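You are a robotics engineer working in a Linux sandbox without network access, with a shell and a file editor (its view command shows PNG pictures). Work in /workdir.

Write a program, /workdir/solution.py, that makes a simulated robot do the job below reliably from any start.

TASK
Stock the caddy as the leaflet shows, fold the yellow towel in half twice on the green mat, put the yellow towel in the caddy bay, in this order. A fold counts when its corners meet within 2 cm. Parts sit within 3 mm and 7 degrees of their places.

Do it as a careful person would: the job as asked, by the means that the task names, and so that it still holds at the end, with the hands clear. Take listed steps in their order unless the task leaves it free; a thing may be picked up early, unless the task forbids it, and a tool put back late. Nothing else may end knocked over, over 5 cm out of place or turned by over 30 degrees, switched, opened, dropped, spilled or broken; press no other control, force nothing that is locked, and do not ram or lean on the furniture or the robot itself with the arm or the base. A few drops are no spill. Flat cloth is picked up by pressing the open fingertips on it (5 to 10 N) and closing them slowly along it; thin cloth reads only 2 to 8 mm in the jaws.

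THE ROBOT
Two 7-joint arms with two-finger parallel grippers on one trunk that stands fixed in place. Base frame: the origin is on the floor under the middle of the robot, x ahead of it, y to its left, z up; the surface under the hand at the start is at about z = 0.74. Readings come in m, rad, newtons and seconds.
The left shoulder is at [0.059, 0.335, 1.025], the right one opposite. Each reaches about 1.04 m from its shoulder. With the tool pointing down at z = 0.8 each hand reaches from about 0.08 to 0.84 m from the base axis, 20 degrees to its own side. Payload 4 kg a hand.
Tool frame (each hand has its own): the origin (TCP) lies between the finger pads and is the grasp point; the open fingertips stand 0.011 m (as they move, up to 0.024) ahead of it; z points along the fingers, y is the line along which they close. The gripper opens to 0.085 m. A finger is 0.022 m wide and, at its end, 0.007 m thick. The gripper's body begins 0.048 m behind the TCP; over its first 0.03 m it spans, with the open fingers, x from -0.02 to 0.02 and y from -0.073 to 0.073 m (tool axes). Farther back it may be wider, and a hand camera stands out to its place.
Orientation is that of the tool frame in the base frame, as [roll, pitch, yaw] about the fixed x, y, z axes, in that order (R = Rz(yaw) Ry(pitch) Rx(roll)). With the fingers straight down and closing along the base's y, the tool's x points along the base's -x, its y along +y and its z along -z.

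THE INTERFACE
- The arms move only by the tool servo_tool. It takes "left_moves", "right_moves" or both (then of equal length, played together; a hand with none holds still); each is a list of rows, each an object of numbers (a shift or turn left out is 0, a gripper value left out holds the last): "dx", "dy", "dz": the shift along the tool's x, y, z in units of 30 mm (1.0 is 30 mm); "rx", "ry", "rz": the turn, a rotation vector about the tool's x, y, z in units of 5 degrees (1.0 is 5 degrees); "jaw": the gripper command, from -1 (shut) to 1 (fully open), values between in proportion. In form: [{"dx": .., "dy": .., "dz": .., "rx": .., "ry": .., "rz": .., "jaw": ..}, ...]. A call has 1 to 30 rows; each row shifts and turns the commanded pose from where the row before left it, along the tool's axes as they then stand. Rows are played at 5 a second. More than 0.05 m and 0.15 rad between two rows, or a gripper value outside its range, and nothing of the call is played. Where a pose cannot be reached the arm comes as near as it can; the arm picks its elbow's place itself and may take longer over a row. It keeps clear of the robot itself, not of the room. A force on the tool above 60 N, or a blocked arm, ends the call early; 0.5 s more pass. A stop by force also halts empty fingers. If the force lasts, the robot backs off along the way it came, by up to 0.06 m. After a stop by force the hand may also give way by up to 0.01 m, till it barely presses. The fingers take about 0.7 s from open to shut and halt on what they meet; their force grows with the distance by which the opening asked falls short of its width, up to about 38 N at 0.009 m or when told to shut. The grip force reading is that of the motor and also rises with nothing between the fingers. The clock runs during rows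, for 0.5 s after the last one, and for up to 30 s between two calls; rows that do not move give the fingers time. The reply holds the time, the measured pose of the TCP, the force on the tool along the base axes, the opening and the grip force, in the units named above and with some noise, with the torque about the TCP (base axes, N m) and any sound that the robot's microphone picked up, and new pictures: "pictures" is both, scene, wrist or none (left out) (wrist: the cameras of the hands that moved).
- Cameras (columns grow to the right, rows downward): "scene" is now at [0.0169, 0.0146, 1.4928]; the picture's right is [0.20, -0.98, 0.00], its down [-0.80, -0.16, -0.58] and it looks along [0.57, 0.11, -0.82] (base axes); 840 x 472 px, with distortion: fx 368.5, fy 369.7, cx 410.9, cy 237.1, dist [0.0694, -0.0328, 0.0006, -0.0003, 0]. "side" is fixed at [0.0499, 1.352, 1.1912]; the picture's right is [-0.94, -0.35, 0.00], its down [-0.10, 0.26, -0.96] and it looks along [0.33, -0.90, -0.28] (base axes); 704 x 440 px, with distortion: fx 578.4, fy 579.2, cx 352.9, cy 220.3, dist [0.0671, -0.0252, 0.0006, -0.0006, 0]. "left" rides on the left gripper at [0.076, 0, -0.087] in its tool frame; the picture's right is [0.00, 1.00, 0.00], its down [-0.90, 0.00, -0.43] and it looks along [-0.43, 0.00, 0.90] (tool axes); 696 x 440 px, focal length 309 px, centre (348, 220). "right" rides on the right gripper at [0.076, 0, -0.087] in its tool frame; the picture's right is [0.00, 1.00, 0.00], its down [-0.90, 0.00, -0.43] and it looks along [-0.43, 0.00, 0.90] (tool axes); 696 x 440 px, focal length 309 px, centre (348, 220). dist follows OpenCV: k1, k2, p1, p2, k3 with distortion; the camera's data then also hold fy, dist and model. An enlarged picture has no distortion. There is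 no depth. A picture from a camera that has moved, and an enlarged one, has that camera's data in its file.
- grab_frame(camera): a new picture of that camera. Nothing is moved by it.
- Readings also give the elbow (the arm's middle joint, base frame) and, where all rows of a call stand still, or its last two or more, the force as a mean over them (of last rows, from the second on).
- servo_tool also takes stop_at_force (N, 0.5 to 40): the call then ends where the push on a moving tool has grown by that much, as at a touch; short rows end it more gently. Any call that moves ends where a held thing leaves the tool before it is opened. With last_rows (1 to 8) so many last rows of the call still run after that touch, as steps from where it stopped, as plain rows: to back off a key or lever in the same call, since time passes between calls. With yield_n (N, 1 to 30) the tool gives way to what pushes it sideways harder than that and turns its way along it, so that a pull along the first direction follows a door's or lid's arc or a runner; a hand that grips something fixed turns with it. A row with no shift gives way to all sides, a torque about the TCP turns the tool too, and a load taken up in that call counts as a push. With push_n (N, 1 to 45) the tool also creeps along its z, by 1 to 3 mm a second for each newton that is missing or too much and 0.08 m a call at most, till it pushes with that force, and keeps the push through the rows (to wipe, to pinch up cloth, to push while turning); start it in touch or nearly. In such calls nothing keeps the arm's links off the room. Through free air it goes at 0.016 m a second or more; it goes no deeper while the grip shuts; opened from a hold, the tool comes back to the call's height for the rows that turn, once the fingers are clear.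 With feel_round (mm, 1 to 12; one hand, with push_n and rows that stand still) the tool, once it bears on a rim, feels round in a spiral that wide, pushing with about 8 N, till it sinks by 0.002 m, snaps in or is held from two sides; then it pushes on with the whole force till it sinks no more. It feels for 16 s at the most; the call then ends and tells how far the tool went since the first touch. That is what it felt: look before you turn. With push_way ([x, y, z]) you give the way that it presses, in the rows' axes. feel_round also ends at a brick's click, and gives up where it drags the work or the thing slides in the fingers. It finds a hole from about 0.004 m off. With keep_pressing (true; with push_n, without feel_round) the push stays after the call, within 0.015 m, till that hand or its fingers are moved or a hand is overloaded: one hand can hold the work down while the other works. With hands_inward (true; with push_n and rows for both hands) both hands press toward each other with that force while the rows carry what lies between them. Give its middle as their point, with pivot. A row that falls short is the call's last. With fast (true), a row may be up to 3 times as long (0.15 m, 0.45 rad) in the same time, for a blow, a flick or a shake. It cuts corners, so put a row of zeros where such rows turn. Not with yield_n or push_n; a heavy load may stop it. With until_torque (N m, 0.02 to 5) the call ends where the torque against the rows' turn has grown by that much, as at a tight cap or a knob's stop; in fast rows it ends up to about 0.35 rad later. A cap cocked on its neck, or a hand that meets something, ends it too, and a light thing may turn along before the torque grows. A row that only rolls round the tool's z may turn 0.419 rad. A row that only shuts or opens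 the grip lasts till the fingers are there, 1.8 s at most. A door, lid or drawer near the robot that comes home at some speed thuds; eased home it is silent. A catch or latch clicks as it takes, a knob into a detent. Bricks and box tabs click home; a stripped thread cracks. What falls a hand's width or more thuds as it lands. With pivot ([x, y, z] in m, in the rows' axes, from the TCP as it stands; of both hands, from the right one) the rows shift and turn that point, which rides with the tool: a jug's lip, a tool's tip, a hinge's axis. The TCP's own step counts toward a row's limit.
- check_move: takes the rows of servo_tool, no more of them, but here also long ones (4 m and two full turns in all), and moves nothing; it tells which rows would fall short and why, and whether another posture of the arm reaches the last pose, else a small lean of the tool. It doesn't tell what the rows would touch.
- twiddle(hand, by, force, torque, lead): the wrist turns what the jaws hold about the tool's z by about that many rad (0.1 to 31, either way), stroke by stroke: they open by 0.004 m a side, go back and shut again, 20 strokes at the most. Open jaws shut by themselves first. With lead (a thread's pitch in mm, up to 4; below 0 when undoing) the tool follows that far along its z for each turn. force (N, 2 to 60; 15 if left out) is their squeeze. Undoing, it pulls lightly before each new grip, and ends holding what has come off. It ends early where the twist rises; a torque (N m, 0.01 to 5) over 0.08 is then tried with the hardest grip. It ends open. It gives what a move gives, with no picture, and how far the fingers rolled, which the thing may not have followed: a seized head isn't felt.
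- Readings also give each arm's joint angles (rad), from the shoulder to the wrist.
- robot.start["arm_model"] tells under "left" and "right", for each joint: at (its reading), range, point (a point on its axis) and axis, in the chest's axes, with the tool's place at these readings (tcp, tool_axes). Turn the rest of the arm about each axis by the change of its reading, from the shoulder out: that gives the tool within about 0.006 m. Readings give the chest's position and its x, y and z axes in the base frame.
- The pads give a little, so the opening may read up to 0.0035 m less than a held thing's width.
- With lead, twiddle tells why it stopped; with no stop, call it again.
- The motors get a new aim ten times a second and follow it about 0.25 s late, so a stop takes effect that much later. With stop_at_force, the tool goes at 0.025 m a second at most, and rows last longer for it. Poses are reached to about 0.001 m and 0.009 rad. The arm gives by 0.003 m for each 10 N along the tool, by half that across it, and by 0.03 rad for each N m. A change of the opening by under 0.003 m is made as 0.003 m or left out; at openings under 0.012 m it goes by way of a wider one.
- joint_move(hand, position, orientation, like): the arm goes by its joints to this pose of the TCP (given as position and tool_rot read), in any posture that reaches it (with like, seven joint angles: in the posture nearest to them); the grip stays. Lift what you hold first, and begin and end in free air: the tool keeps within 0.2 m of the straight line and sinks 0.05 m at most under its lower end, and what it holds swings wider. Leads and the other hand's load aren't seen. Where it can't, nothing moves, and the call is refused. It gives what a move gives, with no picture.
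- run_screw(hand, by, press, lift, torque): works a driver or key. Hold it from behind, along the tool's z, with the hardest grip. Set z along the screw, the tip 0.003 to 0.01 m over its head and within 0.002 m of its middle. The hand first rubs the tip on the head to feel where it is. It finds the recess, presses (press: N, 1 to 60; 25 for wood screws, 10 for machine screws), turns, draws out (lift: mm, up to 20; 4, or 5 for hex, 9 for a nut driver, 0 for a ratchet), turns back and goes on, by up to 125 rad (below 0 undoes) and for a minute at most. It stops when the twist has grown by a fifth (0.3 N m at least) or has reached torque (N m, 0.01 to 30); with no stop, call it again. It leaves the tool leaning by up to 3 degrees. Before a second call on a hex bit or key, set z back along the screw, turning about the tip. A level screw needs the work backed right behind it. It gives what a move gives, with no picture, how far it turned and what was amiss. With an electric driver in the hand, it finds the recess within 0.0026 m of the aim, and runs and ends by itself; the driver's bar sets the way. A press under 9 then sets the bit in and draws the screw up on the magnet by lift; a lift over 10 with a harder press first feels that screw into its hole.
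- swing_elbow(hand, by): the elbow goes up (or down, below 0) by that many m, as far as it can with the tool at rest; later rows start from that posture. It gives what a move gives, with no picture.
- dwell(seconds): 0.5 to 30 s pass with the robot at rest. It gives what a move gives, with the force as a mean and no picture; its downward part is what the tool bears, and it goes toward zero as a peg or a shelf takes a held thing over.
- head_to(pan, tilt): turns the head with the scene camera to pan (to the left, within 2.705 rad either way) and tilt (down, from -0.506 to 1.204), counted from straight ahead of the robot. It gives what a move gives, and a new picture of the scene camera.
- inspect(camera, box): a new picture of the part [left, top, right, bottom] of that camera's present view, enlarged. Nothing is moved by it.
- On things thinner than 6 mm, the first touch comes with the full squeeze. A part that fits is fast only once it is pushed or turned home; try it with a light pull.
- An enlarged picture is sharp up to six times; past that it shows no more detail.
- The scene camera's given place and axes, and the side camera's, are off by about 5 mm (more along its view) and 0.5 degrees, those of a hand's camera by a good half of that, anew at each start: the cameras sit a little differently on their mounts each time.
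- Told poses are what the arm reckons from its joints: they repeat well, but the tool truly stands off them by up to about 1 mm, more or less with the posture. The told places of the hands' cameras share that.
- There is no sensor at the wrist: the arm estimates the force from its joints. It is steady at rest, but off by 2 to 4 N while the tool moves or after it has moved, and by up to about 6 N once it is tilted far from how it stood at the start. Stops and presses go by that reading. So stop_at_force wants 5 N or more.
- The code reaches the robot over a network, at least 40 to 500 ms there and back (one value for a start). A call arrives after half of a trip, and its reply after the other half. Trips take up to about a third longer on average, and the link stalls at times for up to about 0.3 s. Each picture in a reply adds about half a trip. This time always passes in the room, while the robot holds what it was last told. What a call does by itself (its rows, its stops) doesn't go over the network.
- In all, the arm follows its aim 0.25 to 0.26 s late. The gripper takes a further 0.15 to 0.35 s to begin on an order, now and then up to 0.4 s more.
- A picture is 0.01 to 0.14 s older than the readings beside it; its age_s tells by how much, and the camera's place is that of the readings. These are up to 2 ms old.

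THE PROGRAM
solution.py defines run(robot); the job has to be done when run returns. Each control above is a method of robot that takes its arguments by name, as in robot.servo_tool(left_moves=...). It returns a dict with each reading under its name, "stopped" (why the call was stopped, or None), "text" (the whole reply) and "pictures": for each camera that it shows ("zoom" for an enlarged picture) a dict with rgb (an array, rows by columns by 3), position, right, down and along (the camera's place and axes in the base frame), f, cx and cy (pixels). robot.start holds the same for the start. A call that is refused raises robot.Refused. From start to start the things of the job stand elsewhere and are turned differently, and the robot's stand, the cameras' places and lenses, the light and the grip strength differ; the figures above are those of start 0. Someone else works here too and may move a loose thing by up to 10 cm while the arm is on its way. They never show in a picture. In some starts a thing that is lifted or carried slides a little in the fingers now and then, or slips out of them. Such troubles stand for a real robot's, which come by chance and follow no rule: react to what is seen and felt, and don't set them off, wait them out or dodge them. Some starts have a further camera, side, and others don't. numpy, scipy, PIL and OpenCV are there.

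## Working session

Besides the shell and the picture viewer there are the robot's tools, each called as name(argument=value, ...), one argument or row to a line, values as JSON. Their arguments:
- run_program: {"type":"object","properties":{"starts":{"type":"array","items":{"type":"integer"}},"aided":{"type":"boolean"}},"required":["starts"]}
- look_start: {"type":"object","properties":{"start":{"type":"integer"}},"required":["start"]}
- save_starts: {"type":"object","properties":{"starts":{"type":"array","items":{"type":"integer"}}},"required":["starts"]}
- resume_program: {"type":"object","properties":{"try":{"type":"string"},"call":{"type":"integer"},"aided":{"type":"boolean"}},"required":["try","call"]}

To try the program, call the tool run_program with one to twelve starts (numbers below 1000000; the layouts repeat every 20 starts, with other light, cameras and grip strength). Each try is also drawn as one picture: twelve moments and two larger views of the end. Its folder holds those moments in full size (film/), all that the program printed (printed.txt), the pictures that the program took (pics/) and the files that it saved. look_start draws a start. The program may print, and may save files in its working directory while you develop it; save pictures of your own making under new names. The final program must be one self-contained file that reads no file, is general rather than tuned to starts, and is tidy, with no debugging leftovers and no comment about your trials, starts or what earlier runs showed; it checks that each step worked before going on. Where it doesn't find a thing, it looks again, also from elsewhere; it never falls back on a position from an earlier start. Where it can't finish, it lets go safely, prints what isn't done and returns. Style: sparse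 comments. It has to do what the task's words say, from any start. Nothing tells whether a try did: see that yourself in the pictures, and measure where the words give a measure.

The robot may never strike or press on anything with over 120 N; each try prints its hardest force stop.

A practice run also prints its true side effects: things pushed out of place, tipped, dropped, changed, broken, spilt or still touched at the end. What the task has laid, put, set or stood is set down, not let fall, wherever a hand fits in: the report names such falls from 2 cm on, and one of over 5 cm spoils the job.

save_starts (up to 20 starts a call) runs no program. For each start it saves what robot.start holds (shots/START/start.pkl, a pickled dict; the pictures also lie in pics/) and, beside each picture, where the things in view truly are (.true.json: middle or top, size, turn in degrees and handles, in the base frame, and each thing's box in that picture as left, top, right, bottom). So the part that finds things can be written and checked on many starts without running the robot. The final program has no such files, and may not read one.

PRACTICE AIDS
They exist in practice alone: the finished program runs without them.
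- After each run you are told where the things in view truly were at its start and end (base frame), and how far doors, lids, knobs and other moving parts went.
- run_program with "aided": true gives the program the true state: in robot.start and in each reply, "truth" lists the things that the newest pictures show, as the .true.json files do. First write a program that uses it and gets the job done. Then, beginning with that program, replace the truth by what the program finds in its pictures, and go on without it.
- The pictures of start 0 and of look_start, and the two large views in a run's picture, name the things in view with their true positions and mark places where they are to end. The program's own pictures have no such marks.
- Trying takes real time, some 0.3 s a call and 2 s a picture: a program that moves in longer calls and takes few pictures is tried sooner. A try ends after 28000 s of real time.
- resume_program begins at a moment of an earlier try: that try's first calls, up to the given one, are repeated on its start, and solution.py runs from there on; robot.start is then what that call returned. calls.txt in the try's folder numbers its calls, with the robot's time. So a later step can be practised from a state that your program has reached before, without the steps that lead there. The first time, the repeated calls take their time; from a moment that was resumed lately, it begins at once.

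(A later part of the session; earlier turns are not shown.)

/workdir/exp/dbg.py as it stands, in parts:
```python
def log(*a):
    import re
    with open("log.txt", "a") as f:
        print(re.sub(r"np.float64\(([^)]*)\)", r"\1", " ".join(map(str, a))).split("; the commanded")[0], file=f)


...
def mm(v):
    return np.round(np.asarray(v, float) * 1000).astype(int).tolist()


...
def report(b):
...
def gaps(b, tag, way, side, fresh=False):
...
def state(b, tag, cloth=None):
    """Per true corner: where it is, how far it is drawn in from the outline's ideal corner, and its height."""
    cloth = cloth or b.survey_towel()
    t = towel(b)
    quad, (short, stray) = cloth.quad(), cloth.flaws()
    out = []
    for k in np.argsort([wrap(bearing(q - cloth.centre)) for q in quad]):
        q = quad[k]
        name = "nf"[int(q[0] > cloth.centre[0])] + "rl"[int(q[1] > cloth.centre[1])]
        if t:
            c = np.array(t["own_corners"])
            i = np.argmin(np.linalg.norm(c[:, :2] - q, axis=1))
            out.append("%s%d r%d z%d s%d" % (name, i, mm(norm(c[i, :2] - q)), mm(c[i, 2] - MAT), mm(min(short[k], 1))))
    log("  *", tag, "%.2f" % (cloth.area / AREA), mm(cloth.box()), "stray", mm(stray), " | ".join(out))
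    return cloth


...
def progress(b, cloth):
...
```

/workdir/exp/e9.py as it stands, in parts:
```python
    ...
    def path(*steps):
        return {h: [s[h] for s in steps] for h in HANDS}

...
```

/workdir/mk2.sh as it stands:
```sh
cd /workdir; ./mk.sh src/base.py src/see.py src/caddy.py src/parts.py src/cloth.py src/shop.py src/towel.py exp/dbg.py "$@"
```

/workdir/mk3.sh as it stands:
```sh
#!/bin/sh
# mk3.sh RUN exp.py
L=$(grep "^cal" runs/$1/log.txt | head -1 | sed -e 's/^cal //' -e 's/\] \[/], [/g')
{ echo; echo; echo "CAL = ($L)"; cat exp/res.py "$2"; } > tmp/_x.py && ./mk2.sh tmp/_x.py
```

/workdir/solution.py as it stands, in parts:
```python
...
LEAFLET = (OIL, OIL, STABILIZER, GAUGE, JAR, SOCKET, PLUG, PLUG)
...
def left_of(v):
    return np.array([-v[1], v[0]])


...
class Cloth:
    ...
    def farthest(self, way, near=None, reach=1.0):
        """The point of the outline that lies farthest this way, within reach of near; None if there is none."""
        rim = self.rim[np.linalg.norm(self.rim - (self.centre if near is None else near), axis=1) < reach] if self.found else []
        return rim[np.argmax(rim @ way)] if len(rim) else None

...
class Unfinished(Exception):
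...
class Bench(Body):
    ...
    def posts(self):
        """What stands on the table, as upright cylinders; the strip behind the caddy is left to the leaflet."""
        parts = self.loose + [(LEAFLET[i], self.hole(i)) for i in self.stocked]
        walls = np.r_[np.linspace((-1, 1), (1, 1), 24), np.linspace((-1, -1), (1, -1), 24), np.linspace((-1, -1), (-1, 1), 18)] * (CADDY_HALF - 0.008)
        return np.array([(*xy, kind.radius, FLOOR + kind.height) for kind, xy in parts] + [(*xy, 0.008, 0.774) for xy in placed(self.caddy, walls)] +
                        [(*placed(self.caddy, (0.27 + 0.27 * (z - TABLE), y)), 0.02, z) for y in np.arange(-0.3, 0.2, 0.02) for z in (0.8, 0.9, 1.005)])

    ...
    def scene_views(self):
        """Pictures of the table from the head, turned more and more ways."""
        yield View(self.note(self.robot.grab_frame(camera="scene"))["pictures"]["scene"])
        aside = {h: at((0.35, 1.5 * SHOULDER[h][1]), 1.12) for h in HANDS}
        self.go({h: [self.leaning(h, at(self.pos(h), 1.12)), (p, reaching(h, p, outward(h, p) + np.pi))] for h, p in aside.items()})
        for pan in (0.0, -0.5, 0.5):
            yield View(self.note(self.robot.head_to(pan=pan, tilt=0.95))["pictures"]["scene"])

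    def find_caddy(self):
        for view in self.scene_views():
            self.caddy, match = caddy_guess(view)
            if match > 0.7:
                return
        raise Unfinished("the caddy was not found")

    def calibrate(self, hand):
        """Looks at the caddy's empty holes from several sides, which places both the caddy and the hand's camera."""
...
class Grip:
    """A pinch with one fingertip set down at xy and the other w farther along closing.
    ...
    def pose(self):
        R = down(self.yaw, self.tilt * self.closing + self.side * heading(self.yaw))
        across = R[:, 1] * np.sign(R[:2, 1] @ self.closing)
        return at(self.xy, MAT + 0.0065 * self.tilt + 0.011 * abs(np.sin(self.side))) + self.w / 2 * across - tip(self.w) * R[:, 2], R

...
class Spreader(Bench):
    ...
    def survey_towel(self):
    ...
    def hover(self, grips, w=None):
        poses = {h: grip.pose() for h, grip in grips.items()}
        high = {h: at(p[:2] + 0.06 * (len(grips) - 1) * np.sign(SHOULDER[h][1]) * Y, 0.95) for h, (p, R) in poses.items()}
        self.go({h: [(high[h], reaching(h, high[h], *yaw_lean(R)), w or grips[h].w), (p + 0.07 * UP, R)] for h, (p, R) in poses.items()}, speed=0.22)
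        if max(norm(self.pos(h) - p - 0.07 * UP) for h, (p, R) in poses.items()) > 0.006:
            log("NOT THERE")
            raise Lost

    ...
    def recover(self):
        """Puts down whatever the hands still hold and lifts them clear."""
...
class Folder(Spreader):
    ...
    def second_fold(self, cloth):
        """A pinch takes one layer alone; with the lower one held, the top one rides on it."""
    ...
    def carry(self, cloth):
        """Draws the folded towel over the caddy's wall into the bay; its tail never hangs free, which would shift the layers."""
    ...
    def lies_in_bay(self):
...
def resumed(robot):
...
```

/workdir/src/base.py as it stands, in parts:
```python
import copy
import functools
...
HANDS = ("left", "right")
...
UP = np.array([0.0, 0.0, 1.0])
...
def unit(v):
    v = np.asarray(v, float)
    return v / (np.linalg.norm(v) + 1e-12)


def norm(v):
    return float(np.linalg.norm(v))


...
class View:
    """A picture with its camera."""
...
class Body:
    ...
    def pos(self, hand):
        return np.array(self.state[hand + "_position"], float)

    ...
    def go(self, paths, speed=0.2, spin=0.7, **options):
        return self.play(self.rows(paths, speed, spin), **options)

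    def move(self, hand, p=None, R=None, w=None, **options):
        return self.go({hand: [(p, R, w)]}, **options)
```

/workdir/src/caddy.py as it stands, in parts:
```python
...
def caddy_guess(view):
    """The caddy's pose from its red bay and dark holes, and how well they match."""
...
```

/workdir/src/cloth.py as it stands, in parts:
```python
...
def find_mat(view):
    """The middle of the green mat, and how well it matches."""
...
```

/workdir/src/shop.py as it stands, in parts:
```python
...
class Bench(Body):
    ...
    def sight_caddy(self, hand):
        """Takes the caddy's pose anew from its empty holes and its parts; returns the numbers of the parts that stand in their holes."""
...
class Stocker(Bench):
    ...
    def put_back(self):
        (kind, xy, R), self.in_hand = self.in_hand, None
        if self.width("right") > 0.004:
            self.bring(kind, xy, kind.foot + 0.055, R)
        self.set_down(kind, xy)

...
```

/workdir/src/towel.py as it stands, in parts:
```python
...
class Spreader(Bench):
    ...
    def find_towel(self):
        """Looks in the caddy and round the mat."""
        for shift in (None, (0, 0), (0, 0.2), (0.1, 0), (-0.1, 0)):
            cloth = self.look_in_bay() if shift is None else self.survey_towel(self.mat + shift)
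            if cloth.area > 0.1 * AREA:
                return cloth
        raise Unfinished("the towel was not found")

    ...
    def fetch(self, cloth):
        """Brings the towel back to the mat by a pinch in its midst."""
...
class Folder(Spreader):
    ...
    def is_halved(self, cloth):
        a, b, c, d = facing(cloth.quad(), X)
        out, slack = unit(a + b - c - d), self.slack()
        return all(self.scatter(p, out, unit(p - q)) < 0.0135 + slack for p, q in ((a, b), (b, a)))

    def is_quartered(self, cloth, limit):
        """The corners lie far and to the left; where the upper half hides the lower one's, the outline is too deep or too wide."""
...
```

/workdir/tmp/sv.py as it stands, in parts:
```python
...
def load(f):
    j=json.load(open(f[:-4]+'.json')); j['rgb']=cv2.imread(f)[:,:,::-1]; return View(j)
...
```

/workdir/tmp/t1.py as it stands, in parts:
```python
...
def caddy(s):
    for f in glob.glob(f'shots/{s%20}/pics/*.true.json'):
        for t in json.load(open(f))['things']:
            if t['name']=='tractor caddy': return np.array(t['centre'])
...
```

```bash
cd /workdir && cat src/cloth.py src/see.py; cat tmp/fake.py; cat exp/s5.py exp/r4.py
```

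```text
MAT_HALF = np.array([0.22, 0.21])
SIDES = np.array([0.298, 0.326])
AREA = 0.295 * 0.32


def left_of(v):
    return np.array([-v[1], v[0]])


def find_mat(view):
    """The middle of the green mat, and how well it matches."""
    plan = Plan((0.55, 0.2), 0.55, 0.004, MAT)
    rg, _, light = chroma(view.sample(plan.points), 0.6)
    green = np.clip((0.1 - rg) / 0.08, 0, 1) * (light > 15)
    offset = np.abs(Plan((0, 0), 0.26, plan.step, 0).points[..., :2]) - MAT_HALF
    inner, outer = ((offset.max(-1) // 0.03 == k).astype(np.float32) for k in (-1, 0))
    score = cv2.filter2D(green, -1, inner / inner.sum() - outer / outer.sum(), borderType=cv2.BORDER_CONSTANT)
    return plan.points.reshape(-1, 3)[score.argmax(), :2], float(score.max())


def mat_colour(view, mat, like=None):
    """The mat's colour in this picture; like is its colour in a picture that showed all of it."""
    rg, gb, light = chroma(view.sample(Plan(mat, 0.19, 0.004, MAT).points), 0.5)
    seen = np.stack([rg, gb], -1)[light > 15]
    green = seen[seen[:, 0] < np.percentile(seen[:, 0], 10) + 0.06] if like is None else seen[(np.abs(seen - like) < (0.13, 0.25)).all(1)]
    return np.median(green, 0) if like is None or len(green) > 100 else like


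def yellow(view, plan, mat, green, within):
    rgb = view.sample(plan.points)
    rg, gb, _ = chroma(rgb)
    rg, gb = rg - green[0], gb - green[1]
    on_mat = (np.abs(plan.points[..., :2] - mat) < MAT_HALF - 0.015).all(-1)
    mask = (gb > 0.42) & (rg > 0.12) & (rg < 0.65) | on_mat & (rg > 0.18) & (gb > 0.15)
    # The towel's shadow has its hue too, but little of its glow.
    glow = cv2.GaussianBlur(rgb[..., 0].astype(np.float32) - rgb[..., 2], (0, 0), 1.0)
    mask &= glow > 0.25 * np.median(glow[mask]) if mask.any() else False
    return ndimage.binary_fill_holes(largest(closed(opened(mask, 2), 2) & within))


def seams(rgb):
    """How strongly a thin line or a sharp step shows at each pixel."""
    light = np.log(rgb[..., :2].astype(np.float32).mean(-1) + 8)
    grid, best = np.mgrid[-14:15, -14:15].T, 0
    for angle in np.arange(16) * np.pi / 16:
        u, v = grid @ heading(angle) / 7, grid @ left_of(heading(angle)) / 1.4
        bell = np.exp(-(u * u + v * v) / 2)
        line, step = (cv2.filter2D(light, -1, k / np.abs(k).sum()) for k in (bell * (v * v - np.average(v * v, weights=bell)), bell * v))
        best = np.maximum(best, np.hypot(1.3 * line, 0.7 * step))
    return best


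def top_layer(view, cloth):
    """The largest part of the cloth that no edge of a layer crosses."""
    strength = view.sample(cloth.plan.points, seams(view.rgb))
    strength /= np.median(strength[cloth.depth > min(0.004, cloth.depth.max() / 2)])
    labels, _ = ndimage.label(strength > 2)
    free = cloth.mask & ~np.isin(labels, labels[strength > 3.5])
    return Cloth(grown(largest(grown(free, -10)), 15), cloth.plan)


class Cloth:
    """The outline of a mask on a level plan, anticlockwise in steps of 2 mm."""

    def __init__(self, mask, plan):
        self.mask, self.plan = mask, plan
        self.area = self.mask.sum() * plan.step ** 2
        self.found = self.area > 0.0006
        if not self.found:
            return
        self.depth = ndimage.distance_transform_edt(self.mask) * plan.step
        rim = ndimage.gaussian_filter1d(plan.xy(outline(self.mask)), 1.5, axis=0, mode="wrap")
        if np.sum(rim[:, 0] * np.roll(rim[:, 1], -1) - rim[:, 1] * np.roll(rim[:, 0], -1)) < 0:
            rim = rim[::-1]
        run = np.r_[0, np.cumsum(np.linalg.norm(np.diff(rim, axis=0), axis=1))]
        self.rim = np.c_[tuple(np.interp(np.arange(0, run[-1], 0.002), run, c) for c in rim.T)]
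        self.centre = plan.points[self.mask][:, :2].mean(0)

    def inside(self, xy):
        c = self.plan.cell(xy)
        return ndimage.map_coordinates(self.depth, [c[..., 1], c[..., 0]], order=1)

    def bend(self, k):
        """The left turn of the outline at each point, between chords of k points."""
        a, b = self.rim - np.roll(self.rim, k, 0), np.roll(self.rim, -k, 0) - self.rim
        return np.arctan2(a[:, 0] * b[:, 1] - a[:, 1] * b[:, 0], (a * b).sum(1))

    def tips(self):
        """Points that stick out: index on the outline, and how much each is like a free corner."""
        near, mid, far = self.bend(6), self.bend(14), self.bend(30)
        both = near + mid
        peaks = np.flatnonzero((both == ndimage.maximum_filter1d(both, 21, mode="wrap")) & (both > 0.7))
        odd = ((near - 1.4) ** 2 + (mid - 1.5) ** 2 + (far - 1.55) ** 2) / 0.35 ** 2
        return [(i, float(np.exp(-odd[i] / 2))) for i in peaks]

    def inward(self, i):
        n = len(self.rim)
        return left_of(unit(self.rim[(i + 14) % n] - self.rim[i - 14]))

    def stray(self, i, j):
        """How far the outline from i on to j strays from a straight line."""
        part = np.roll(self.rim, -i, 0)[:(j - i) % len(self.rim) + 1]
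        return float(np.abs((part - part[0]) @ left_of(unit(part[-1] - part[0]))).max())

    def farthest(self, way, near=None, reach=1.0):
        """The point of the outline that lies farthest this way, within reach of near; None if there is none."""
        rim = self.rim[np.linalg.norm(self.rim - (self.centre if near is None else near), axis=1) < reach] if self.found else []
        return rim[np.argmax(rim @ way)] if len(rim) else None

    def edge_before(self, xy, inward):
        """Where a fingertip that slides inward through xy first meets the cloth."""
        along, aside = (self.rim - xy) @ inward, (self.rim - xy) @ left_of(inward)
        lane = (np.abs(aside) < 0.011) & (along > -0.04) & (along < 0.02)
        return xy + inward * (along[lane].min() if lane.any() else -0.008)

    def foothold(self, corner, closing, w):
        """The point nearest to the corner at which both fingertips rest on cloth."""
        grid = corner + np.mgrid[-0.07:0.07:0.002, -0.07:0.07:0.002].reshape(2, -1).T
        tips = np.array([s * (w / 2 + 0.003) * closing + t * left_of(closing) for s in (-1, 1) for t in (-0.007, 0.007)])
        lack = np.maximum(0.003 - self.inside(grid[:, None] + tips), 0).sum(1)
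        return grid[np.argmin(np.linalg.norm(grid - corner, axis=1) + 12 * lack)]

    def legs(self, i):
        """Where the straight stretches of the outline on both sides of point i end."""
        n = len(self.rim)
        reach = [max(k for k in range(5, min(155, n // 2), 5) if k == 5 or self.stray(*(i, (i + s * k) % n)[::s]) < 0.007) for s in (1, -1)]
        return (i + reach[0]) % n, (i - reach[1]) % n

    def quad(self):
        """The corners, anticlockwise, of the four straight lines along the middle parts of the outline's sides."""
        angle = np.radians(cv2.minAreaRect(self.rim.astype(np.float32))[2])
        ends = [np.argmax(self.rim @ heading(angle + np.pi / 4 + k * np.pi / 2)) for k in range(4)]
        lines = []
        for i, j in zip(np.roll(ends, 1), ends):
            n = max((j - i) % len(self.rim), 5)
            vx, vy, x, y = cv2.fitLine(np.roll(self.rim, -i, 0)[n // 8:n - n // 8].astype(np.float32), cv2.DIST_L1, 0, 1e-4, 1e-4).ravel()
            lines.append(np.cross((x, y, 1), (x + vx, y + vy, 1)))
        corners = np.cross(lines, np.roll(lines, -1, 0))
        return corners[:, :2] / (corners[:, 2:] + 1e-12)

    def flaws(self):
        """How far the outline stays short of each of these corners, and how far it strays from the lines at most."""
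        quad = self.quad()
        stray = max(abs(cv2.pointPolygonTest(quad.astype(np.float32), tuple(map(float, p)), True)) for p in self.rim)
        return np.linalg.norm(self.rim - quad[:, None], axis=-1).min(1), stray

    def reach(self, xy, way, lanes):
        """How far the cloth reaches this way from xy, as the median over lanes given by their shifts from xy."""
        found = []
        for shift in lanes:
            d = self.rim - xy - shift
            found += [(d @ way)[np.abs(d @ left_of(way)) < 0.002].max(initial=-1)]
        return float(np.median(found))

    def box(self):
        """The sides of the smallest rectangle round it, short one first."""
        return np.sort(cv2.minAreaRect(self.rim.astype(np.float32))[1])

    def frame(self, way):
        """The corners of the flat towel's rectangle that fits the outline best; where it could slide, it overhangs toward way."""
        base, half, best = np.radians(cv2.minAreaRect(self.rim.astype(np.float32))[2]), SIDES / 2 + 0.001, (-np.inf,)
        for angle in base + np.radians(np.add.outer((0, 90), np.arange(-10, 10.1, 0.5)).ravel()):
            axes = np.array([heading(angle), left_of(heading(angle))])
            q = self.rim @ axes.T
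            low, high = np.percentile(q, (5, 95), axis=0)
            for share in itertools.product((0, 0.5, 1), repeat=2):
                middle = low + half + np.array(share) * (high - low - 2 * half)
                off = (np.abs(q - middle) - half).max(1)
                score = np.mean(np.exp(-(off / 0.004) ** 2) - 30 * np.maximum(off - 0.003, 0)) + 0.1 * np.tanh((middle @ axes - self.centre) @ way / 0.008)
                if score > best[0]:
                    best = score, (middle + half * [(1, 1), (-1, 1), (-1, -1), (1, -1)]) @ axes
        return best[1]

    def lacks(self, way):
        """For each corner of that rectangle: how far the outline stays short of it, where, and in which direction."""
        nearest = [(corner, self.rim[np.linalg.norm(self.rim - corner, axis=1).argmin()]) for corner in self.frame(way)]
        return [(norm(corner - xy) * (self.inside(corner[None])[0] < 0.001), xy, unit(corner - xy)) for corner, xy in nearest]

    def lane(self, xy, out):
        """Where a stroke that runs out near xy crosses the outline, moved aside until it starts well within the cloth."""
        for shift in sorted(np.arange(-0.03, 0.031, 0.002), key=abs):
            start = xy + shift * left_of(out) - 0.04 * out
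            if self.inside(start - np.outer((0, 0.02), out)).min() > 0.016:
                return start + out * self.reach(start, out, np.outer(np.linspace(-0.004, 0.004, 3), left_of(out)))


class Plan:
    """A level grid of points round a centre; rows run along x and columns along y."""

    def __init__(self, centre, half, step, z):
        self.n = 2 * int(half / step) + 1
        self.step, self.z = step, z
        self.origin = np.asarray(centre[:2], float) - step * (self.n // 2)
        i, j = np.mgrid[:self.n, :self.n]
        self.points = np.dstack([self.origin[0] + step * i, self.origin[1] + step * j, np.full(i.shape, z)])

    def xy(self, cols_rows):
        return self.origin + self.step * np.asarray(cols_rows, float)[..., ::-1]

    def cell(self, xy):
        return ((np.asarray(xy, float)[..., :2] - self.origin) / self.step)[..., ::-1]

    def fill(self, polygon):
        mask = np.zeros((self.n, self.n), np.uint8)
        cv2.fillPoly(mask, [np.round(16 * self.cell(polygon)).astype(np.int32)], 1, shift=4)
        return mask > 0


def disc(r):
    return cv2.getStructuringElement(cv2.MORPH_ELLIPSE, (2 * r + 1, 2 * r + 1))


def opened(mask, r):
    return cv2.morphologyEx(mask.astype(np.uint8), cv2.MORPH_OPEN, disc(r)) > 0


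def closed(mask, r):
    return cv2.morphologyEx(mask.astype(np.uint8), cv2.MORPH_CLOSE, disc(r)) > 0


def grown(mask, r):
    return (cv2.dilate if r > 0 else cv2.erode)(mask.astype(np.uint8), disc(abs(r))) > 0


def largest(mask):
    labels, n = ndimage.label(mask)
    return labels == 1 + np.argmax(np.bincount(labels.ravel())[1:]) if n else mask


def outline(mask):
    contours = cv2.findContours(mask.astype(np.uint8), cv2.RETR_EXTERNAL, cv2.CHAIN_APPROX_NONE)[0]
    return max(contours, key=len)[:, 0].astype(float)


def chroma(rgb, blur=1.0):
    """Log ratios red over green and green over blue, and the brightness."""
    f = cv2.GaussianBlur(rgb.astype(np.float32), (0, 0), blur) + 4
    return np.log(f[..., 0] / f[..., 1]), np.log(f[..., 1] / f[..., 2]), f.mean(-1)
import sys,pickle,glob,json,copy,os
sys.path.insert(0,'/workdir'); sys.path.insert(0,'/workdir/tmp')
import numpy as np, cv2
from scipy.spatial.transform import Rotation as Rot
class Fake:
    class Refused(Exception): pass
    def __init__(s,k,pics):
        s.start=pickle.load(open(f'/workdir/shots/{k}/start.pkl','rb'))
        s.start['truth']=[t for f in glob.glob(f'/workdir/shots/{k}/pics/*.true.json') for t in json.load(open(f))['things']]
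        s.start['truth']=list({(t['name'],str(t.get('centre'))):t for t in s.start['truth']}.values())
        s.s={k:v for k,v in s.start.items()}; s.pics=pics; s.n=0; s.calls=0
    def pic(s):
        f=s.pics[s.n%len(s.pics)]; s.n+=1
        j=json.load(open(f[:-4]+'.json')); j['rgb']=cv2.imread(f)[:,:,::-1]; return j
    def grab_frame(s,camera): return dict(s.s,pictures={camera:s.pic()})
    def servo_tool(s,pictures=None,**kw):
        import solution as S
        n=0
        for h in ('left','right'):
            rows=kw.get(h+'_moves') or []
            assert len(rows)<=30
            n=max(n,len(rows))
            p=np.array(s.s[h+'_position']); R=Rot.from_euler('xyz',s.s[h+'_tool_rot']).as_matrix()
            for r in rows:
                d=np.array([r.get(k,0) for k in('dx','dy','dz')])*.03; w=np.radians([r.get(k,0)*5 for k in('rx','ry','rz')])
                assert np.linalg.norm(d)<=.05 and np.linalg.norm(w)<=.15,(d,w)
                p=p+R@d; R=R@Rot.from_rotvec(w).as_matrix()
                if not S.in_reach(h,p,R,0.005): print('  unreachable',s.calls,h,p.round(3),np.round(S.yaw_lean(R)[1],2))
                if 'jaw' in r: s.s[h+'_gripper_width']=max(0.0024,(r['jaw']+1)/2*.085)
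            s.s[h+'_position']=list(p); s.s[h+'_tool_rot']=list(Rot.from_matrix(R).as_euler('xyz'))
            if rows:
                j=list(s.s[h+'_joint angles']); j[6]=S.ROLL_SIGN[h]*S.roll(h,p,S.yaw_lean(R)[0]); s.s[h+'_joint angles']=j
        s.s['clock']+=n*.2+.7; s.calls+=1
        return dict(s.s,stopped=None,text='',pictures=s.start['pictures'])
if __name__=='__main__':
    import solution,time
    os.makedirs('/workdir/tmp/f',exist_ok=True); os.chdir('/workdir/tmp/f')
    for k in map(int,sys.argv[1:]):
        fs=sorted(glob.glob(f'/workdir/runs/005_start0/pics/*_left.png'))
        r=Fake(k,[fs[1],fs[3],fs[-1]]); t=time.time(); solution.run(r); print(k,r.s['clock'],r.calls,time.time()-t)


def run(robot):
    b = resumed(robot)
    b.dice, b.let_go_at, b.laid, b.ironed = np.random.default_rng(0), [], X, []
    b.folds = b.flips = b.tries = b.unfoldings = b.refusals = b.round = 0
    if b.key.startswith('065'):
        b.first_fold(b.survey_towel())
    b.folds, b.round = 1, 1
    cloth = b.survey_towel()
    progress(b, cloth)
    b.second_fold(cloth)
    b.folds, b.round = 2, 2
    cloth = b.survey_towel()
    progress(b, cloth)
    b.check_square(cloth, b.view, 0.1, 1)
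    if true_gap(b, 2) < 0.035:
        b.carry(cloth)
        b.lies_in_bay()


V = dict(hold=0.068, bare=0.012, bite=0.006, inset=0.016, graze=0.12, sink=0.035, sweep=0.0)
LIMIT = 480


def extents(b, cloth, tag):
    a_, b_, c, d = facing(cloth.quad(), Y)
    out, side = unit(a_ + b_ - c - d), unit(a_ + d - b_ - c)
    o = cloth.centre

    def span(way, other, ks):
        return [mm(cloth.reach(o, s * way, np.outer(ks, other))) for s in (1, -1)]
    log("   ext", tag, "X open", span(side, out, np.linspace(0.04, 0.06, 5)), "X closed", span(side, out, np.linspace(-0.06, -0.04, 5)), "Y far", span(out, side, np.linspace(0.04, 0.06, 5)), "Y near", span(out, side, np.linspace(-0.06, -0.04, 5)))


class Trial(Folder):
    def next_step(self, cloth):
        if not self.folds or not towel(self):
            return Folder.next_step(self, cloth)
        folds, self.folds = self.folds, 0
        gap = true_gap(self, folds)
        if folds == 1:
            nudges = self.check_half(cloth, 0.0)
            log("   verdict", nudges and len(nudges), "true", mm(gap))
            if gap > 0.016:
                return self.flatten(cloth, 1)
            self.second_fold(cloth)
            self.folds = 2
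            return False
        extents(self, cloth, "mat")
        self.check_square(cloth, self.view, 0.1, 1)
        corner_zoom(self, cloth)
        if gap > 0.028:
            return self.flatten(cloth, 2)
        self.carry(cloth)
        cloth = self.look_in_bay()
        drawing("it90", self.view, cloth)
        gaps(self, "in bay", Y, X)
        extents(self, cloth, "bay")
        self.check_square(cloth, self.view, 0.1, 1)
        return True


def run(robot):
    b = Trial(robot)
    view = View(robot.start["pictures"]["scene"])
    b.find_caddy()
    guess = b.caddy
    for h in HANDS:
        b.calibrate(h)
    b.mat = find_mat(view)[0] + (b.caddy - guess)[:2]
    log("cal", [b.mount[h].round(5).tolist() for h in HANDS], b.caddy.round(4).tolist(), b.mat.round(4).tolist())
    b.stocked = list(range(8))
    try:
        b.fold()
    except Unfinished as e:
        log("UNFINISHED", e)
```

```bash
cd /workdir && cat src/caddy.py src/parts.py
```

```text
TABLE, MAT, FLOOR, BLOCK = 0.74, 0.742, 0.744, 0.770
BORE_TOP = BLOCK - 0.003
HOLES = np.array([[127.0, 82.3, 18.4], [127.0, 23.1, 18.4], [127.0, -38.0, 21.4], [127.0, -90.2, 6.9],
                  [65.7, 78.4, 16.4], [65.7, 20.3, 13.8], [65.7, -32.0, 7.3], [65.7, -82.1, 7.3]]) / 1000
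BAY, BLOCK_MIDDLE = np.array([-0.056, 0.0]), np.array([0.096, 0.0])
BAY_HALF, CADDY_HALF = np.array([0.098, 0.107]), np.array([0.158, 0.111])


def placed(pose, points):
    """Points of a frame with this x, y and turn."""
    return np.asarray(points, float) @ turn(UP, pose[2])[:2, :2].T + pose[:2]


def local(pose, xy):
    return (xy - pose[:2]) @ turn(UP, pose[2])[:2, :2]


def ring(n):
    return heading(np.arange(n) * 2 * np.pi / n).T


def caddy_guess(view):
    """The caddy's pose from its red bay and dark holes, and how well they match."""
    plan = Plan((0.55, -0.1), 0.5, 0.004, 0.76)
    rg, gb, light = chroma(view.sample(plan.points), 0.6)
    red = np.clip((rg - gb - 0.2) / 0.3, 0, 1) * (light > 15)
    model = Plan((0, 0), 0.22, plan.step, 0)
    best = (-1.0,)
    for angle in np.radians(np.arange(-40, 41, 4)):
        box = lambda x0, x1, y: model.fill(placed([0, 0, angle], [(x0, -y), (x1, -y), (x1, y), (x0, y)])).astype(np.float32)
        bay, rest = box(-0.152, 0.03, 0.105), box(-0.18, 0.15, 0.135) - box(-0.158, 0.04, 0.111)
        score = cv2.filter2D(red, -1, bay / bay.sum() - rest / rest.sum(), borderType=cv2.BORDER_CONSTANT)
        best = max(best, (float(score.max()), *plan.points.reshape(-1, 3)[score.argmax(), :2], angle))
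    return np.array(best[1:]), best[0]


def bore(view, light, centre, radius, reach=0.003):
    """The middle of the dark bore near this place, and the share of its rim that was seen."""
    dirs, steps = ring(48), np.arange(-reach - 0.001, reach + 0.00101, 0.0002)
    xy = centre + dirs[:, None] * (radius + steps)[:, None]
    rise = ndimage.gaussian_filter1d(view.sample(np.dstack([xy, np.full(xy.shape[:2], BORE_TOP)]), light), 2.5, order=1)[:, 5:-5]
    edge, strength = steps[5:-5][rise.argmax(1)], rise.max(1)
    weight = clear = np.clip(strength / 0.012, 0, 1) ** 2
    design = np.c_[dirs, np.ones(len(dirs))]
    for scale in (0.002, 0.001, 0.0006, 0.0005):
        fit = np.linalg.solve(design.T * weight @ design + np.diag([0.01, 0.01, 1.0]), design.T * weight @ edge)
        weight = clear / (1 + ((edge - design @ fit) / scale) ** 4)
    return centre + fit[:2], float(weight.mean())


def find_holes(view, pose, empty, reach=0.015, sway=0.0):
    """The middles of those empty holes that show clearly, by their numbers."""
    light = np.log(view.rgb[..., :2].astype(np.float32).mean(-1) + 8)
    plan = Plan(placed(pose, BLOCK_MIDDLE), 0.13 + reach, 0.001, BORE_TOP)
    level = cv2.GaussianBlur(view.sample(plan.points, light), (0, 0), 1.2)
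    slopes = [np.tanh(s / 0.04) for s in np.gradient(level)]
    model, dirs, best = Plan((0, 0), 0.125, plan.step, 0), ring(60), (-1e9,)
    for angle in pose[2] + np.arange(-sway, sway + 0.001, 0.025):
        kernels = np.zeros((2, model.n, model.n), np.float32)
        for x, y, r in HOLES[empty]:
            cols, rows = np.round(model.cell(placed([0, 0, angle], (x, y) - BLOCK_MIDDLE) + r * dirs)).astype(int).T
            kernels[:, rows, cols] = dirs.T
        score = sum(cv2.filter2D(s, -1, k) for s, k in zip(slopes, kernels))[130:-130, 130:-130]
        best = max(best, (float(score.max()), *plan.points[130:-130, 130:-130].reshape(-1, 3)[score.argmax(), :2], angle))
    found = {}
    for i in empty:
        centre = placed(np.array(best[1:]), HOLES[i, :2] - BLOCK_MIDDLE)
        for span in (0.004, 0.002):
            centre, seen = bore(view, light, centre, HOLES[i, 2], span)
        if seen > 0.6:
            found[i] = centre
    return found


def fitted(pose, found):
    """The caddy's pose through the holes that were found; with few of them it keeps its turn."""
    holes, seen = HOLES[list(found), :2], np.array(list(found.values()))
    misfit = lambda q: np.r_[(placed(q, holes) - seen).ravel(), 0.012 * (q[2] - pose[2])]
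    return least_squares(misfit, pose, loss="soft_l1", f_scale=0.001).x


def mount_error(views, pose):
    """How a hand's camera really sits, as a shift and a turn in its own axes, from several views of the holes."""
    seen = []
    for view in views:
        found = find_holes(view, pose, range(len(HOLES)), 0.025, 0.08)
        if len(found) >= 4:
            seen.append((view, list(found), view.project([at(xy, BORE_TOP) for xy in found.values()])))
    if len(seen) < 3:
        return None

    def misfit(q):
        parts = [(v.corrected(q[:6]).project(np.c_[placed(q[6:], HOLES[i, :2]), np.full(len(i), BORE_TOP)]) - px).ravel() for v, i, px in seen]
        return np.concatenate(parts + [1.5 * q[:6] / [0.002, 0.002, 0.004, 0.003, 0.003, 0.003]])

    q = least_squares(misfit, np.r_[np.zeros(6), pose], x_scale=0.001, loss="soft_l1", f_scale=1.5).x
    return q[:6], q[6:]


# Colours as log(R/G), log(G/B) and log brightness, each less that of the table's wood, and the spread of the brightness.
BLACK, WHITE, CHROME, STEEL = (-0.14, -0.33, -0.75, 0.35), (-0.19, -0.35, 0.25, 0.3), (0.04, -0.08, -0.45, 0.35), (-0.12, -0.28, 0.1, 0.6)
BLUE, NAVY, YELLOW, RED = (-0.62, -0.9, -0.5, 0.4), (-0.15, -0.55, -0.6, 0.4), (0.02, 1.05, -0.05, 0.4), (0.7, 0.25, -0.75, 0.4)
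GREEN, LABEL, HOLLOW = (-0.8, 0.15, -0.42, 0.4), (-0.25, -0.08, -0.2, 0.4), (0.0, -0.1, -1.4, 0.35)
IN_GLARE = {STEEL: (-0.3, -0.4, 0.55, 0.25), HOLLOW: (-0.3, -0.4, -0.6, 0.4)}


class Kind:
    """A round part: the height of its foot and of the grip, and its profile from the foot up as height, radius (mm) and colour."""

    def __init__(self, name, foot, grip, *profile):
        self.name, self.foot, self.grip, self.profile = name, foot, grip, profile
        self.z, self.r = (np.array([p[k] for p in profile]) / 1000 for k in (0, 1))
        self.colours = [p[2] for p in profile[1:]]
        self.height, self.radius = self.z.max(), self.r.max()
        self.held = 2 * self.radius_at(grip - 0.003)
        self.freed = max(self.held, 2 * self.r[self.z > grip].max()) + 0.01

    def radius_at(self, z):
        return np.interp(z, self.z, self.r, left=0, right=0)

    def sunk(self):
        """What shows of it when it stands in its hole."""
        rim = max(BLOCK - FLOOR, self.z[0])
        return Kind(self.name, FLOOR, self.grip, (1000 * rim, 1000 * self.radius_at(rim)), *(p for p in self.profile[1:] if p[0] > 1000 * rim))

    def shows(self, points, slope):
        """Which of its points are not hidden by the part itself, seen from x at this slope."""
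        s = np.arange(0.001, 0.14, 0.002)
        ray = points[:, None] + s[:, None] * [np.cos(slope), 0, np.sin(slope)]
        return (np.hypot(ray[..., 0], ray[..., 1]) > self.radius_at(ray[..., 2]) - 0.0003).all(1)

    @functools.cache
    def looks(self, slope):
        """Points of the skin with their colours, and of the edges with their normals, as seen from x at this slope."""
        skin, edges = [], []
        for z0, z1, r0, r1, colour in zip(self.z, self.z[1:], self.r, self.r[1:], self.colours):
            if colour:
                for d in ring(8):
                    facing = unit([d[0] * (z1 - z0), d[1] * (z1 - z0), r0 - r1]) @ [np.cos(slope), 0, np.sin(slope)]
                    skin.append((*d * (r0 + r1) / 2, (z0 + z1) / 2, facing - 0.15, *colour, *IN_GLARE.get(colour, colour)))
            edges += [(0, s * self.radius_at(z), z, 0, s, 0) for z in np.arange(z0 + 0.003, z1, 0.006 / max(np.cos(slope), 0.1)) for s in (-1, 1)]
            edges += [(*d * r0, z0, *d, 0) for d in ring(6 + 2 * int(r0 / 0.0025))]
        skin, edges = np.array(skin), np.array(edges)
        return skin[self.shows(skin[:, :3], slope) & (skin[:, 3] > 0)], edges[self.shows(edges[:, :3], slope)]


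OIL = Kind("oil bottle", TABLE, 0.062, (0, 18), (22, 18, NAVY), (63, 18, NAVY), (70, 18, BLUE), (85, 10, BLUE), (85, 12.7, None), (98, 12.7, BLACK), (98, 0, BLACK))
STABILIZER = Kind("stabilizer bottle", TABLE, 0.072, (0, 21), (25, 21, YELLOW), (75, 21, None), (81, 21, YELLOW), (98, 10, YELLOW), (98, 12.7, None),
                  (112, 12.5, BLACK), (112, 0, BLACK))
JAR = Kind("grease jar", TABLE, 0.056, (0, 16), (16, 16, STEEL), (46, 16, LABEL), (46, 17, None), (57.5, 16.7, GREEN), (58, 0, GREEN))
SOCKET = Kind("plug socket", TABLE, 0.058, (0, 13.5), (59, 13.5, CHROME), (63, 11.3, None), (63, 4.7, STEEL), (63, 1.5, HOLLOW), (63, 0, HOLLOW))
GAUGE = Kind("tire gauge", FLOOR, 0.086, (25, 6), (60, 6, RED), (97, 6, RED), (110, 8, CHROME), (117, 9, CHROME), (127, 5, None), (127, 0, STEEL))
PLUG = Kind("spark plug", FLOOR, 0.072, (28, 11), (40, 11, None), (46, 7, None), (62, 6, WHITE), (77, 6, WHITE), (78, 3, WHITE), (86, 3, None), (86, 0, STEEL))
LEAFLET = (OIL, OIL, STABILIZER, GAUGE, JAR, SOCKET, PLUG, PLUG)
SUNK = [kind.sunk() for kind in LEAFLET]


class PartsView:
    """A hand camera's picture, made ready for matching the parts' looks."""

    def __init__(self, view, wood_at, opening=MAX_OPEN):
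        self.view = view
        rg, gb, light = chroma(view.rgb, 0.7)
        colour = np.dstack([rg, gb, np.log(light)])
        rows, cols = np.indices(light.shape)
        self.free = ((rows < 255) | (rows < 390) & (np.abs(cols - 348) < 1200 * opening)).astype(np.float32)
        table = Plan(wood_at, 0.16, 0.005, TABLE).points
        wood = view.sample(table, colour)[view.sample(table, self.free) > 0.9]
        wood = wood[(np.abs(wood[:, :2] - (0.33, 0.42)) < 0.2).all(1)]
        colour -= np.median(wood, 0) if len(wood) > 50 else (0.33, 0.42, 4.8)
        colour[..., :2] *= np.clip((colour[..., 2:] + 1.8) / 0.7, 0, 1)
        self.image = np.dstack([np.maximum(colour, -1.4), self.free])

    def match(self, kind, xy, slack):
        """For a part standing at each xy: how well its colours and its edges show, and how much of it is in view."""
        toward = self.view.pos[:2] - xy
        far = np.linalg.norm(toward, axis=1)
        slopes = np.round(np.arctan2(self.view.pos[2] - kind.foot - 0.8 * kind.height, far), 1)
        u = (toward + 1e-9) / (far[:, None] + 1e-9)
        out = np.zeros((3, len(xy)))
        for slope in np.unique(slopes[slopes > 0.3]):
            i = np.flatnonzero(slopes == slope)

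            def sample(p):
                level = xy[i, None] + u[i, None] * p[:, :1] + u[i, None, ::-1] * [-1, 1] * p[:, 1:2]
                return self.view.sample(np.dstack([level, np.tile(kind.foot + p[:, 2], (len(i), 1))]), self.image)

            skin, edges = kind.looks(slope)
            seen = sample(skin)
            unlike = [(((seen[..., :2] - c[:, :2]) / 0.2) ** 2).sum(-1) + ((seen[..., 2] - c[:, 2]) / c[:, 3]) ** 2 for c in (skin[:, 4:8], skin[:, 8:])]
            inner, outer = (sample(edges[:, :3] + s * slack * edges[:, 3:]) for s in (-1, 1))
            step = np.tanh(np.linalg.norm((inner - outer)[..., :3], axis=-1) / 0.35) * (inner[..., 3] * outer[..., 3] > 0.99)
            weight = seen[..., 3] * skin[:, 3] / skin[:, 3].sum()
            out[:, i] = (weight * np.minimum(unlike, 10)).sum(-1).min(0), step.mean(1), weight.sum(1)
        return out


def likeness(views, kind, xy, slack):
    unlike, edges, seen = sum(v.match(kind, xy, slack) for v in views)
    return np.exp(-(unlike + 2) / (seen + 0.2) / 2) * edges / (seen + 0.2)


def pinpoint(views, kind, xy, reach=0.005):
    """Where the part near xy stands exactly, and how well it matches."""
    for half, step, slack in ((reach, 0.001, 0.0015), (0.0015, 0.00025, 0.0008)):
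        grid = Plan(xy, half, step, 0).points[..., :2]
        flat = grid.reshape(-1, 2)
        score = sum(v.match(kind, flat, slack)[1] for v in views) if step < 0.001 else likeness(views, kind, flat, slack)
        xy = flat[ndimage.gaussian_filter(score.reshape(grid.shape[:2]), 0.8, mode="nearest").argmax()]
    return xy, float(likeness(views, kind, xy[None], 0.0015)[0])


def find_parts(views, kinds, centre, span, caddy):
    """The likeliest places of these parts outside the caddy, as pairs of kind and place."""
    plan = Plan(centre, span + 0.1, 0.0025, 0)
    xy = plan.points.reshape(-1, 3)[:, :2]
    keep = (np.abs(local(caddy, xy)) > CADDY_HALF + 0.005).any(1) & (np.abs(xy[:, 1] - centre[1]) < span)
    peaks = []
    for kind in set(kinds):
        score = np.zeros((plan.n, plan.n))
        score.flat[keep] = likeness(views, kind, xy[keep], 0.002)
        peaks += [(score.flat[i], kind, xy[i]) for i in np.flatnonzero((score == ndimage.maximum_filter(score, 15)) & (score > 0.08))]
    found = []
    for _, kind, xy in sorted(peaks, key=lambda p: -p[0]):
        if sum(k is kind for k, _ in found) < kinds.count(kind) and all(norm(xy - q) > kind.radius + k.radius - 0.003 for k, q in found):
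            found.append((kind, pinpoint(views, kind, xy)[0]))
    return found
```

```bash
cd /workdir && grep -H -E "gaps (fold2|now|in bay|clamped) max" runs/092_start*/log.txt | cut -c6-220; cat > tmp/mt.py <<'EOF'
import sys,pickle; sys.path.insert(0,'/workdir')
import numpy as np, solution as S, glob
for f in sorted(glob.glob('/workdir/shots/*/start.pkl')):
    st=pickle.load(open(f,'rb')); v=S.View(st['pictures']['scene'])
    m,s=S.find_mat(v); c,k=S.caddy_guess(v)
    print(f.split('/')[-2], round(s,2), round(k,2), S.mm(m-c[:2]))
EOF
printf "\n\nV={}\n" > tmp/_x.py; ./mk2.sh tmp/_x.py; python3 tmp/mt.py | paste - - - -
```

```text
092_start10/log.txt:   gaps fold2 max 16 [(3, [0, 0, 1]), (1, [0, -16, 3]), (2, [-3, -13, 4]), (0, [-7, -4, 7])]
092_start10/log.txt:   gaps now max 16 [(3, [0, 0, 1]), (1, [0, -16, 3]), (2, [-3, -13, 4]), (0, [-7, -4, 7])]
092_start10/log.txt:   gaps clamped max 16 [(3, [0, 0, 2]), (1, [-4, -12, 3]), (2, [-5, -10, 4]), (0, [-12, 1, 6])]
092_start10/log.txt:   gaps in bay max 20 [(1, [0, 0, 6]), (0, [-12, 6, 7]), (2, [2, -3, 7]), (3, [7, -1, 9])]
092_start2/log.txt:   gaps fold2 max 21 [(2, [0, 0, 1]), (0, [13, -4, 4]), (1, [0, 0, 4]), (3, [7, -11, 18])]
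092_start2/log.txt:   gaps now max 21 [(2, [0, 0, 1]), (0, [13, -4, 4]), (1, [0, 0, 4]), (3, [7, -11, 18])]
092_start2/log.txt:   gaps clamped max 17 [(2, [0, 0, 1]), (1, [2, 0, 3]), (0, [12, -3, 4]), (3, [1, -8, 16])]
092_start2/log.txt:   gaps in bay max 18 [(2, [0, 0, 3]), (1, [3, -1, 7]), (0, [5, -2, 9]), (3, [-2, -9, 18])]
092_start5/log.txt:   gaps fold2 max 14 [(3, [0, 0, 1]), (0, [4, 1, 2]), (2, [7, -4, 12]), (1, [4, -2, 13])]
092_start5/log.txt:   gaps now max 14 [(3, [0, 0, 1]), (0, [4, 1, 2]), (2, [7, -4, 12]), (1, [4, -2, 13])]
092_start5/log.txt:   gaps clamped max 16 [(3, [0, 0, 1]), (0, [5, 2, 3]), (2, [-8, 2, 7]), (1, [6, -3, 13])]
092_start5/log.txt:   gaps in bay max 20 [(3, [0, 0, 3]), (0, [7, -2, 8]), (2, [-12, -5, 12]), (1, [4, -10, 18])]
092_start8/log.txt:   gaps fold2 max 21 [(0, [0, 0, 1]), (3, [-3, 4, 9]), (2, [1, 2, 11]), (1, [-9, -1, 20])]
092_start8/log.txt:   gaps now max 21 [(0, [0, 0, 1]), (3, [-3, 4, 9]), (2, [1, 2, 11]), (1, [-9, -1, 20])]
092_start8/log.txt:   gaps clamped max 21 [(0, [0, 0, 1]), (3, [-1, 3, 9]), (2, [3, 1, 12]), (1, [-10, 0, 19])]
092_start8/log.txt:   gaps in bay max 22 [(0, [0, 0, 3]), (3, [0, 1, 14]), (2, [3, -1, 17]), (1, [-13, -1, 21])]
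0 0.67 0.99 [32, 344]	1 0.69 0.98 [32, 352]	10 0.88 0.97 [28, 352]	11 0.81 0.98 [28, 344]
12 0.76 0.97 [36, 344]	13 0.6 0.99 [32, 348]	14 0.75 0.98 [32, 348]	15 0.82 0.98 [28, 340]
16 0.63 0.99 [32, 336]	17 0.83 0.99 [32, 348]	18 0.6 0.98 [32, 332]	19 0.74 0.97 [32, 348]
2 0.68 0.98 [36, 332]	3 0.73 0.98 [32, 336]	4 0.78 0.99 [32, 352]	5 0.74 0.98 [28, 344]
6 0.77 0.98 [20, 344]	7 0.84 0.98 [28, 348]	8 0.83 0.98 [32, 348]	9 0.79 0.98 [28, 348]
```

```bash
cd /workdir && cat > src/job.py <<'EOF'


class Job(Stocker, Folder):
    def prepare(self):
        for view in self.scene_views():
            self.mat, match = find_mat(view)
            if match > 0.45:
                break
        else:
            raise Unfinished("the mat was not found")
        self.find_caddy()
        guess = self.caddy
        for hand in HANDS:
            self.calibrate(hand)
        # The head's camera is off by as much at the mat as at the caddy.
        error = (self.caddy - guess)[:2]
        self.mat = self.mat + error * (norm(error) < 0.025)
        log("cal", [self.mount[h].round(5).tolist() for h in HANDS], self.caddy.round(4).tolist(), self.mat.round(4).tolist())

    def check_stock(self):
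        missing = set(range(len(LEAFLET))) - set(self.sight_caddy("right"))
        if missing:
            raise Unfinished("no longer seen in the caddy: " + ", ".join(LEAFLET[i].name for i in missing))

    def let_go_of_all(self):
        if self.in_hand:
            self.put_back()
        elif self.caddy is not None:
            self.recover()


def run(robot):
    job = Job(robot)
    steps = [(job.prepare, "finding the things"), (job.stock, "stocking the caddy"), (job.fold, "folding the towel and putting it in the bay"), (job.check_stock, "the last check")]
    try:
        while steps:
            steps[0][0]()
            steps.pop(0)
            log("STEP", job.state["clock"])
        print("Done: the caddy is stocked and the folded towel lies in its bay.")
    except (Unfinished, robot.Refused) as reason:
        print("Not done: %s (%s)." % (", ".join(name for _, name in steps), reason))
        log("UNFINISHED", reason)
        with contextlib.suppress(Unfinished, Lost, robot.Refused):
            job.let_go_of_all()
    report(job)
EOF
sed -i 's/^import copy$/import contextlib\nimport copy/' src/base.py
sed -i 's/cloth = cloth or b.survey_towel()/cloth = cloth or b.survey_towel(b.mat)/' exp/dbg.py
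cat >> exp/dbg.py <<'EOF'


V = dict(bare=0.012, bite=0.006, inset=0.016, graze=0.12, sink=0.035, sweep=0.0, over=0.0025)


def pat(b, xy, way, w=0.016, force=6, hand="left"):
    ways = [g for closing in (way, left_of(way)) for g in Grip(xy - w / 2 * closing, closing, w).ways(hand, b.posts())]
    if not ways:
        return log("   no pat")
    grip = min(ways, key=lambda g: g.cost)
    b.hover({hand: grip})
    p, R = grip.pose()
    b.go({hand: [(p + 0.03 * UP,), (p + 0.012 * UP,)]}, speed=0.08)
    b.go({hand: [(None,)] * 8}, push_n=force)
    log("   pat", mm(b.pos(hand) - p), b.force(hand), grip.side)
    b.move(hand, p + 0.06 * UP, speed=0.08)
    gaps(b, "patted", Y, X, True)
EOF
cat > exp/y1.py <<'EOF'


def run(robot):
    b = resumed(robot)
    b.stocked = []
    b.dice, b.let_go_at, b.laid, b.ironed, b.green = np.random.default_rng(0), [], X, [], None
    b.folds = b.flips = b.tries = b.unfoldings = b.round = 0
    b.folds, b.round = 1, 1
    cloth = b.survey_towel(b.mat)
    progress(b, cloth)
    log("halved", b.is_halved(cloth))
    b.second_fold(cloth)
    b.folds, b.round = 2, 2
    cloth = b.survey_towel(b.mat)
    progress(b, cloth)
    log("quartered", b.is_quartered(cloth, 0.017))
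    way = unit((1, 1))
    for inset, force in ((0.025, 6), (0.012, 6), (0.012, 15)):
        pat(b, cloth.farthest(way) - inset * way, way, force=force)
    b.round = 3
    cloth = b.survey_towel(b.mat)
    log("quartered", b.is_quartered(cloth, 0.017))
    b.carry(cloth)
    b.round = 4
    cloth = b.survey_towel(b.mat)
    log("mat area", cloth.area)
    cloth = b.find_towel()
    log("in bay", b.lies_in_bay(cloth))
    b.fetch(cloth)
    b.round, b.folds = 5, 0
    progress(b, b.survey_towel(b.mat))
EOF
./mk3.sh 084_start7 exp/y1.py; grep -n "def carry" -A4 solution.py | head; sed -n 88,92p runs/084_start7/calls.txt | cut -c1-150
```

```text
1651:    def carry(self, cloth):
1652-        """Draws the folded towel over the caddy's wall into the bay; its tail never hangs free, which would shift the layers."""
1653-        self.sight_caddy("left")
1654-        self.take_square(self.survey_towel(self.mat))
1655-        gaps(self, "clamped", Y, X, True)
88 197.8 s servo_tool
89 197.9 s grab_frame
90 203.0 s servo_tool
91 203.2 s grab_frame
92 208.7 s servo_tool
```

resume_program(
  try="084_start7",
  call=90,
  aided=true,
)

```text
start 7: the program ran to its end; ended at 376 s after 102 calls; force stops 0; side effects: none; picture: runs/094_start7/film.png
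truly, at the start (base frame, m): mix oil bottle middle [0.442, -0.335, 0.789], turned -63.0 degrees; mix oil bottle middle [0.577, -0.186, 0.789], turned -117.0 degrees; fuel stabilizer bottle middle [0.526, -0.339, 0.796], turned -91.0 degrees; grease jar middle [0.51, -0.231, 0.769], turned -170.0 degrees; plug socket middle [0.308, -0.17, 0.771], turned 0.0 degrees; long spark plug middle [0.36, -0.182, 0.787], turned 0.0 degrees; long spark plug middle [0.36, -0.23, 0.787], turned 0.0 degrees; tire gauge middle [0.36, -0.278, 0.808], turned 0.0 degrees; yellow towel middle [0.529, 0.277, 0.76], its own corners [[0.533, 0.291, 0.743], [0.453, 0.226, 0.746], [0.455, 0.21, 0.757], [0.662, 0.313, 0.744]], 28% lying open; green mat top [0.5, 0.335, 0.742], turned -90.0 degrees; caddy bay top [0.419, -0.01, 0.744], turned -90.0 degrees; tractor caddy middle [0.475, -0.01, 0.757], turned -90.0 degrees; leaflet middle [0.828, -0.079, 0.873], turned -98.0 degrees
truly, at the end (base frame, m): mix oil bottle middle [0.442, -0.335, 0.789], turned -63.0 degrees; mix oil bottle middle [0.577, -0.186, 0.789], turned -117.0 degrees; fuel stabilizer bottle middle [0.526, -0.339, 0.796], turned -91.0 degrees; grease jar middle [0.51, -0.231, 0.769], turned -170.0 degrees; plug socket middle [0.308, -0.17, 0.771], turned 0.0 degrees; long spark plug middle [0.36, -0.182, 0.787], turned 0.0 degrees; long spark plug middle [0.36, -0.23, 0.787], turned 0.0 degrees; tire gauge middle [0.36, -0.278, 0.808], turned 0.0 degrees; yellow towel middle [0.55, 0.487, 0.748], its own corners [[0.657, 0.57, 0.741], [0.54, 0.338, 0.754], [0.519, 0.353, 0.748], [0.635, 0.483, 0.743]], 39% lying open; green mat top [0.5, 0.335, 0.742], turned -90.0 degrees; caddy bay top [0.419, -0.01, 0.744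], turned -90.0 degrees; tractor caddy middle [0.475, -0.01, 0.757], turned -90.0 degrees; leaflet middle [0.828, -0.079, 0.873], turned -98.0 degrees
```

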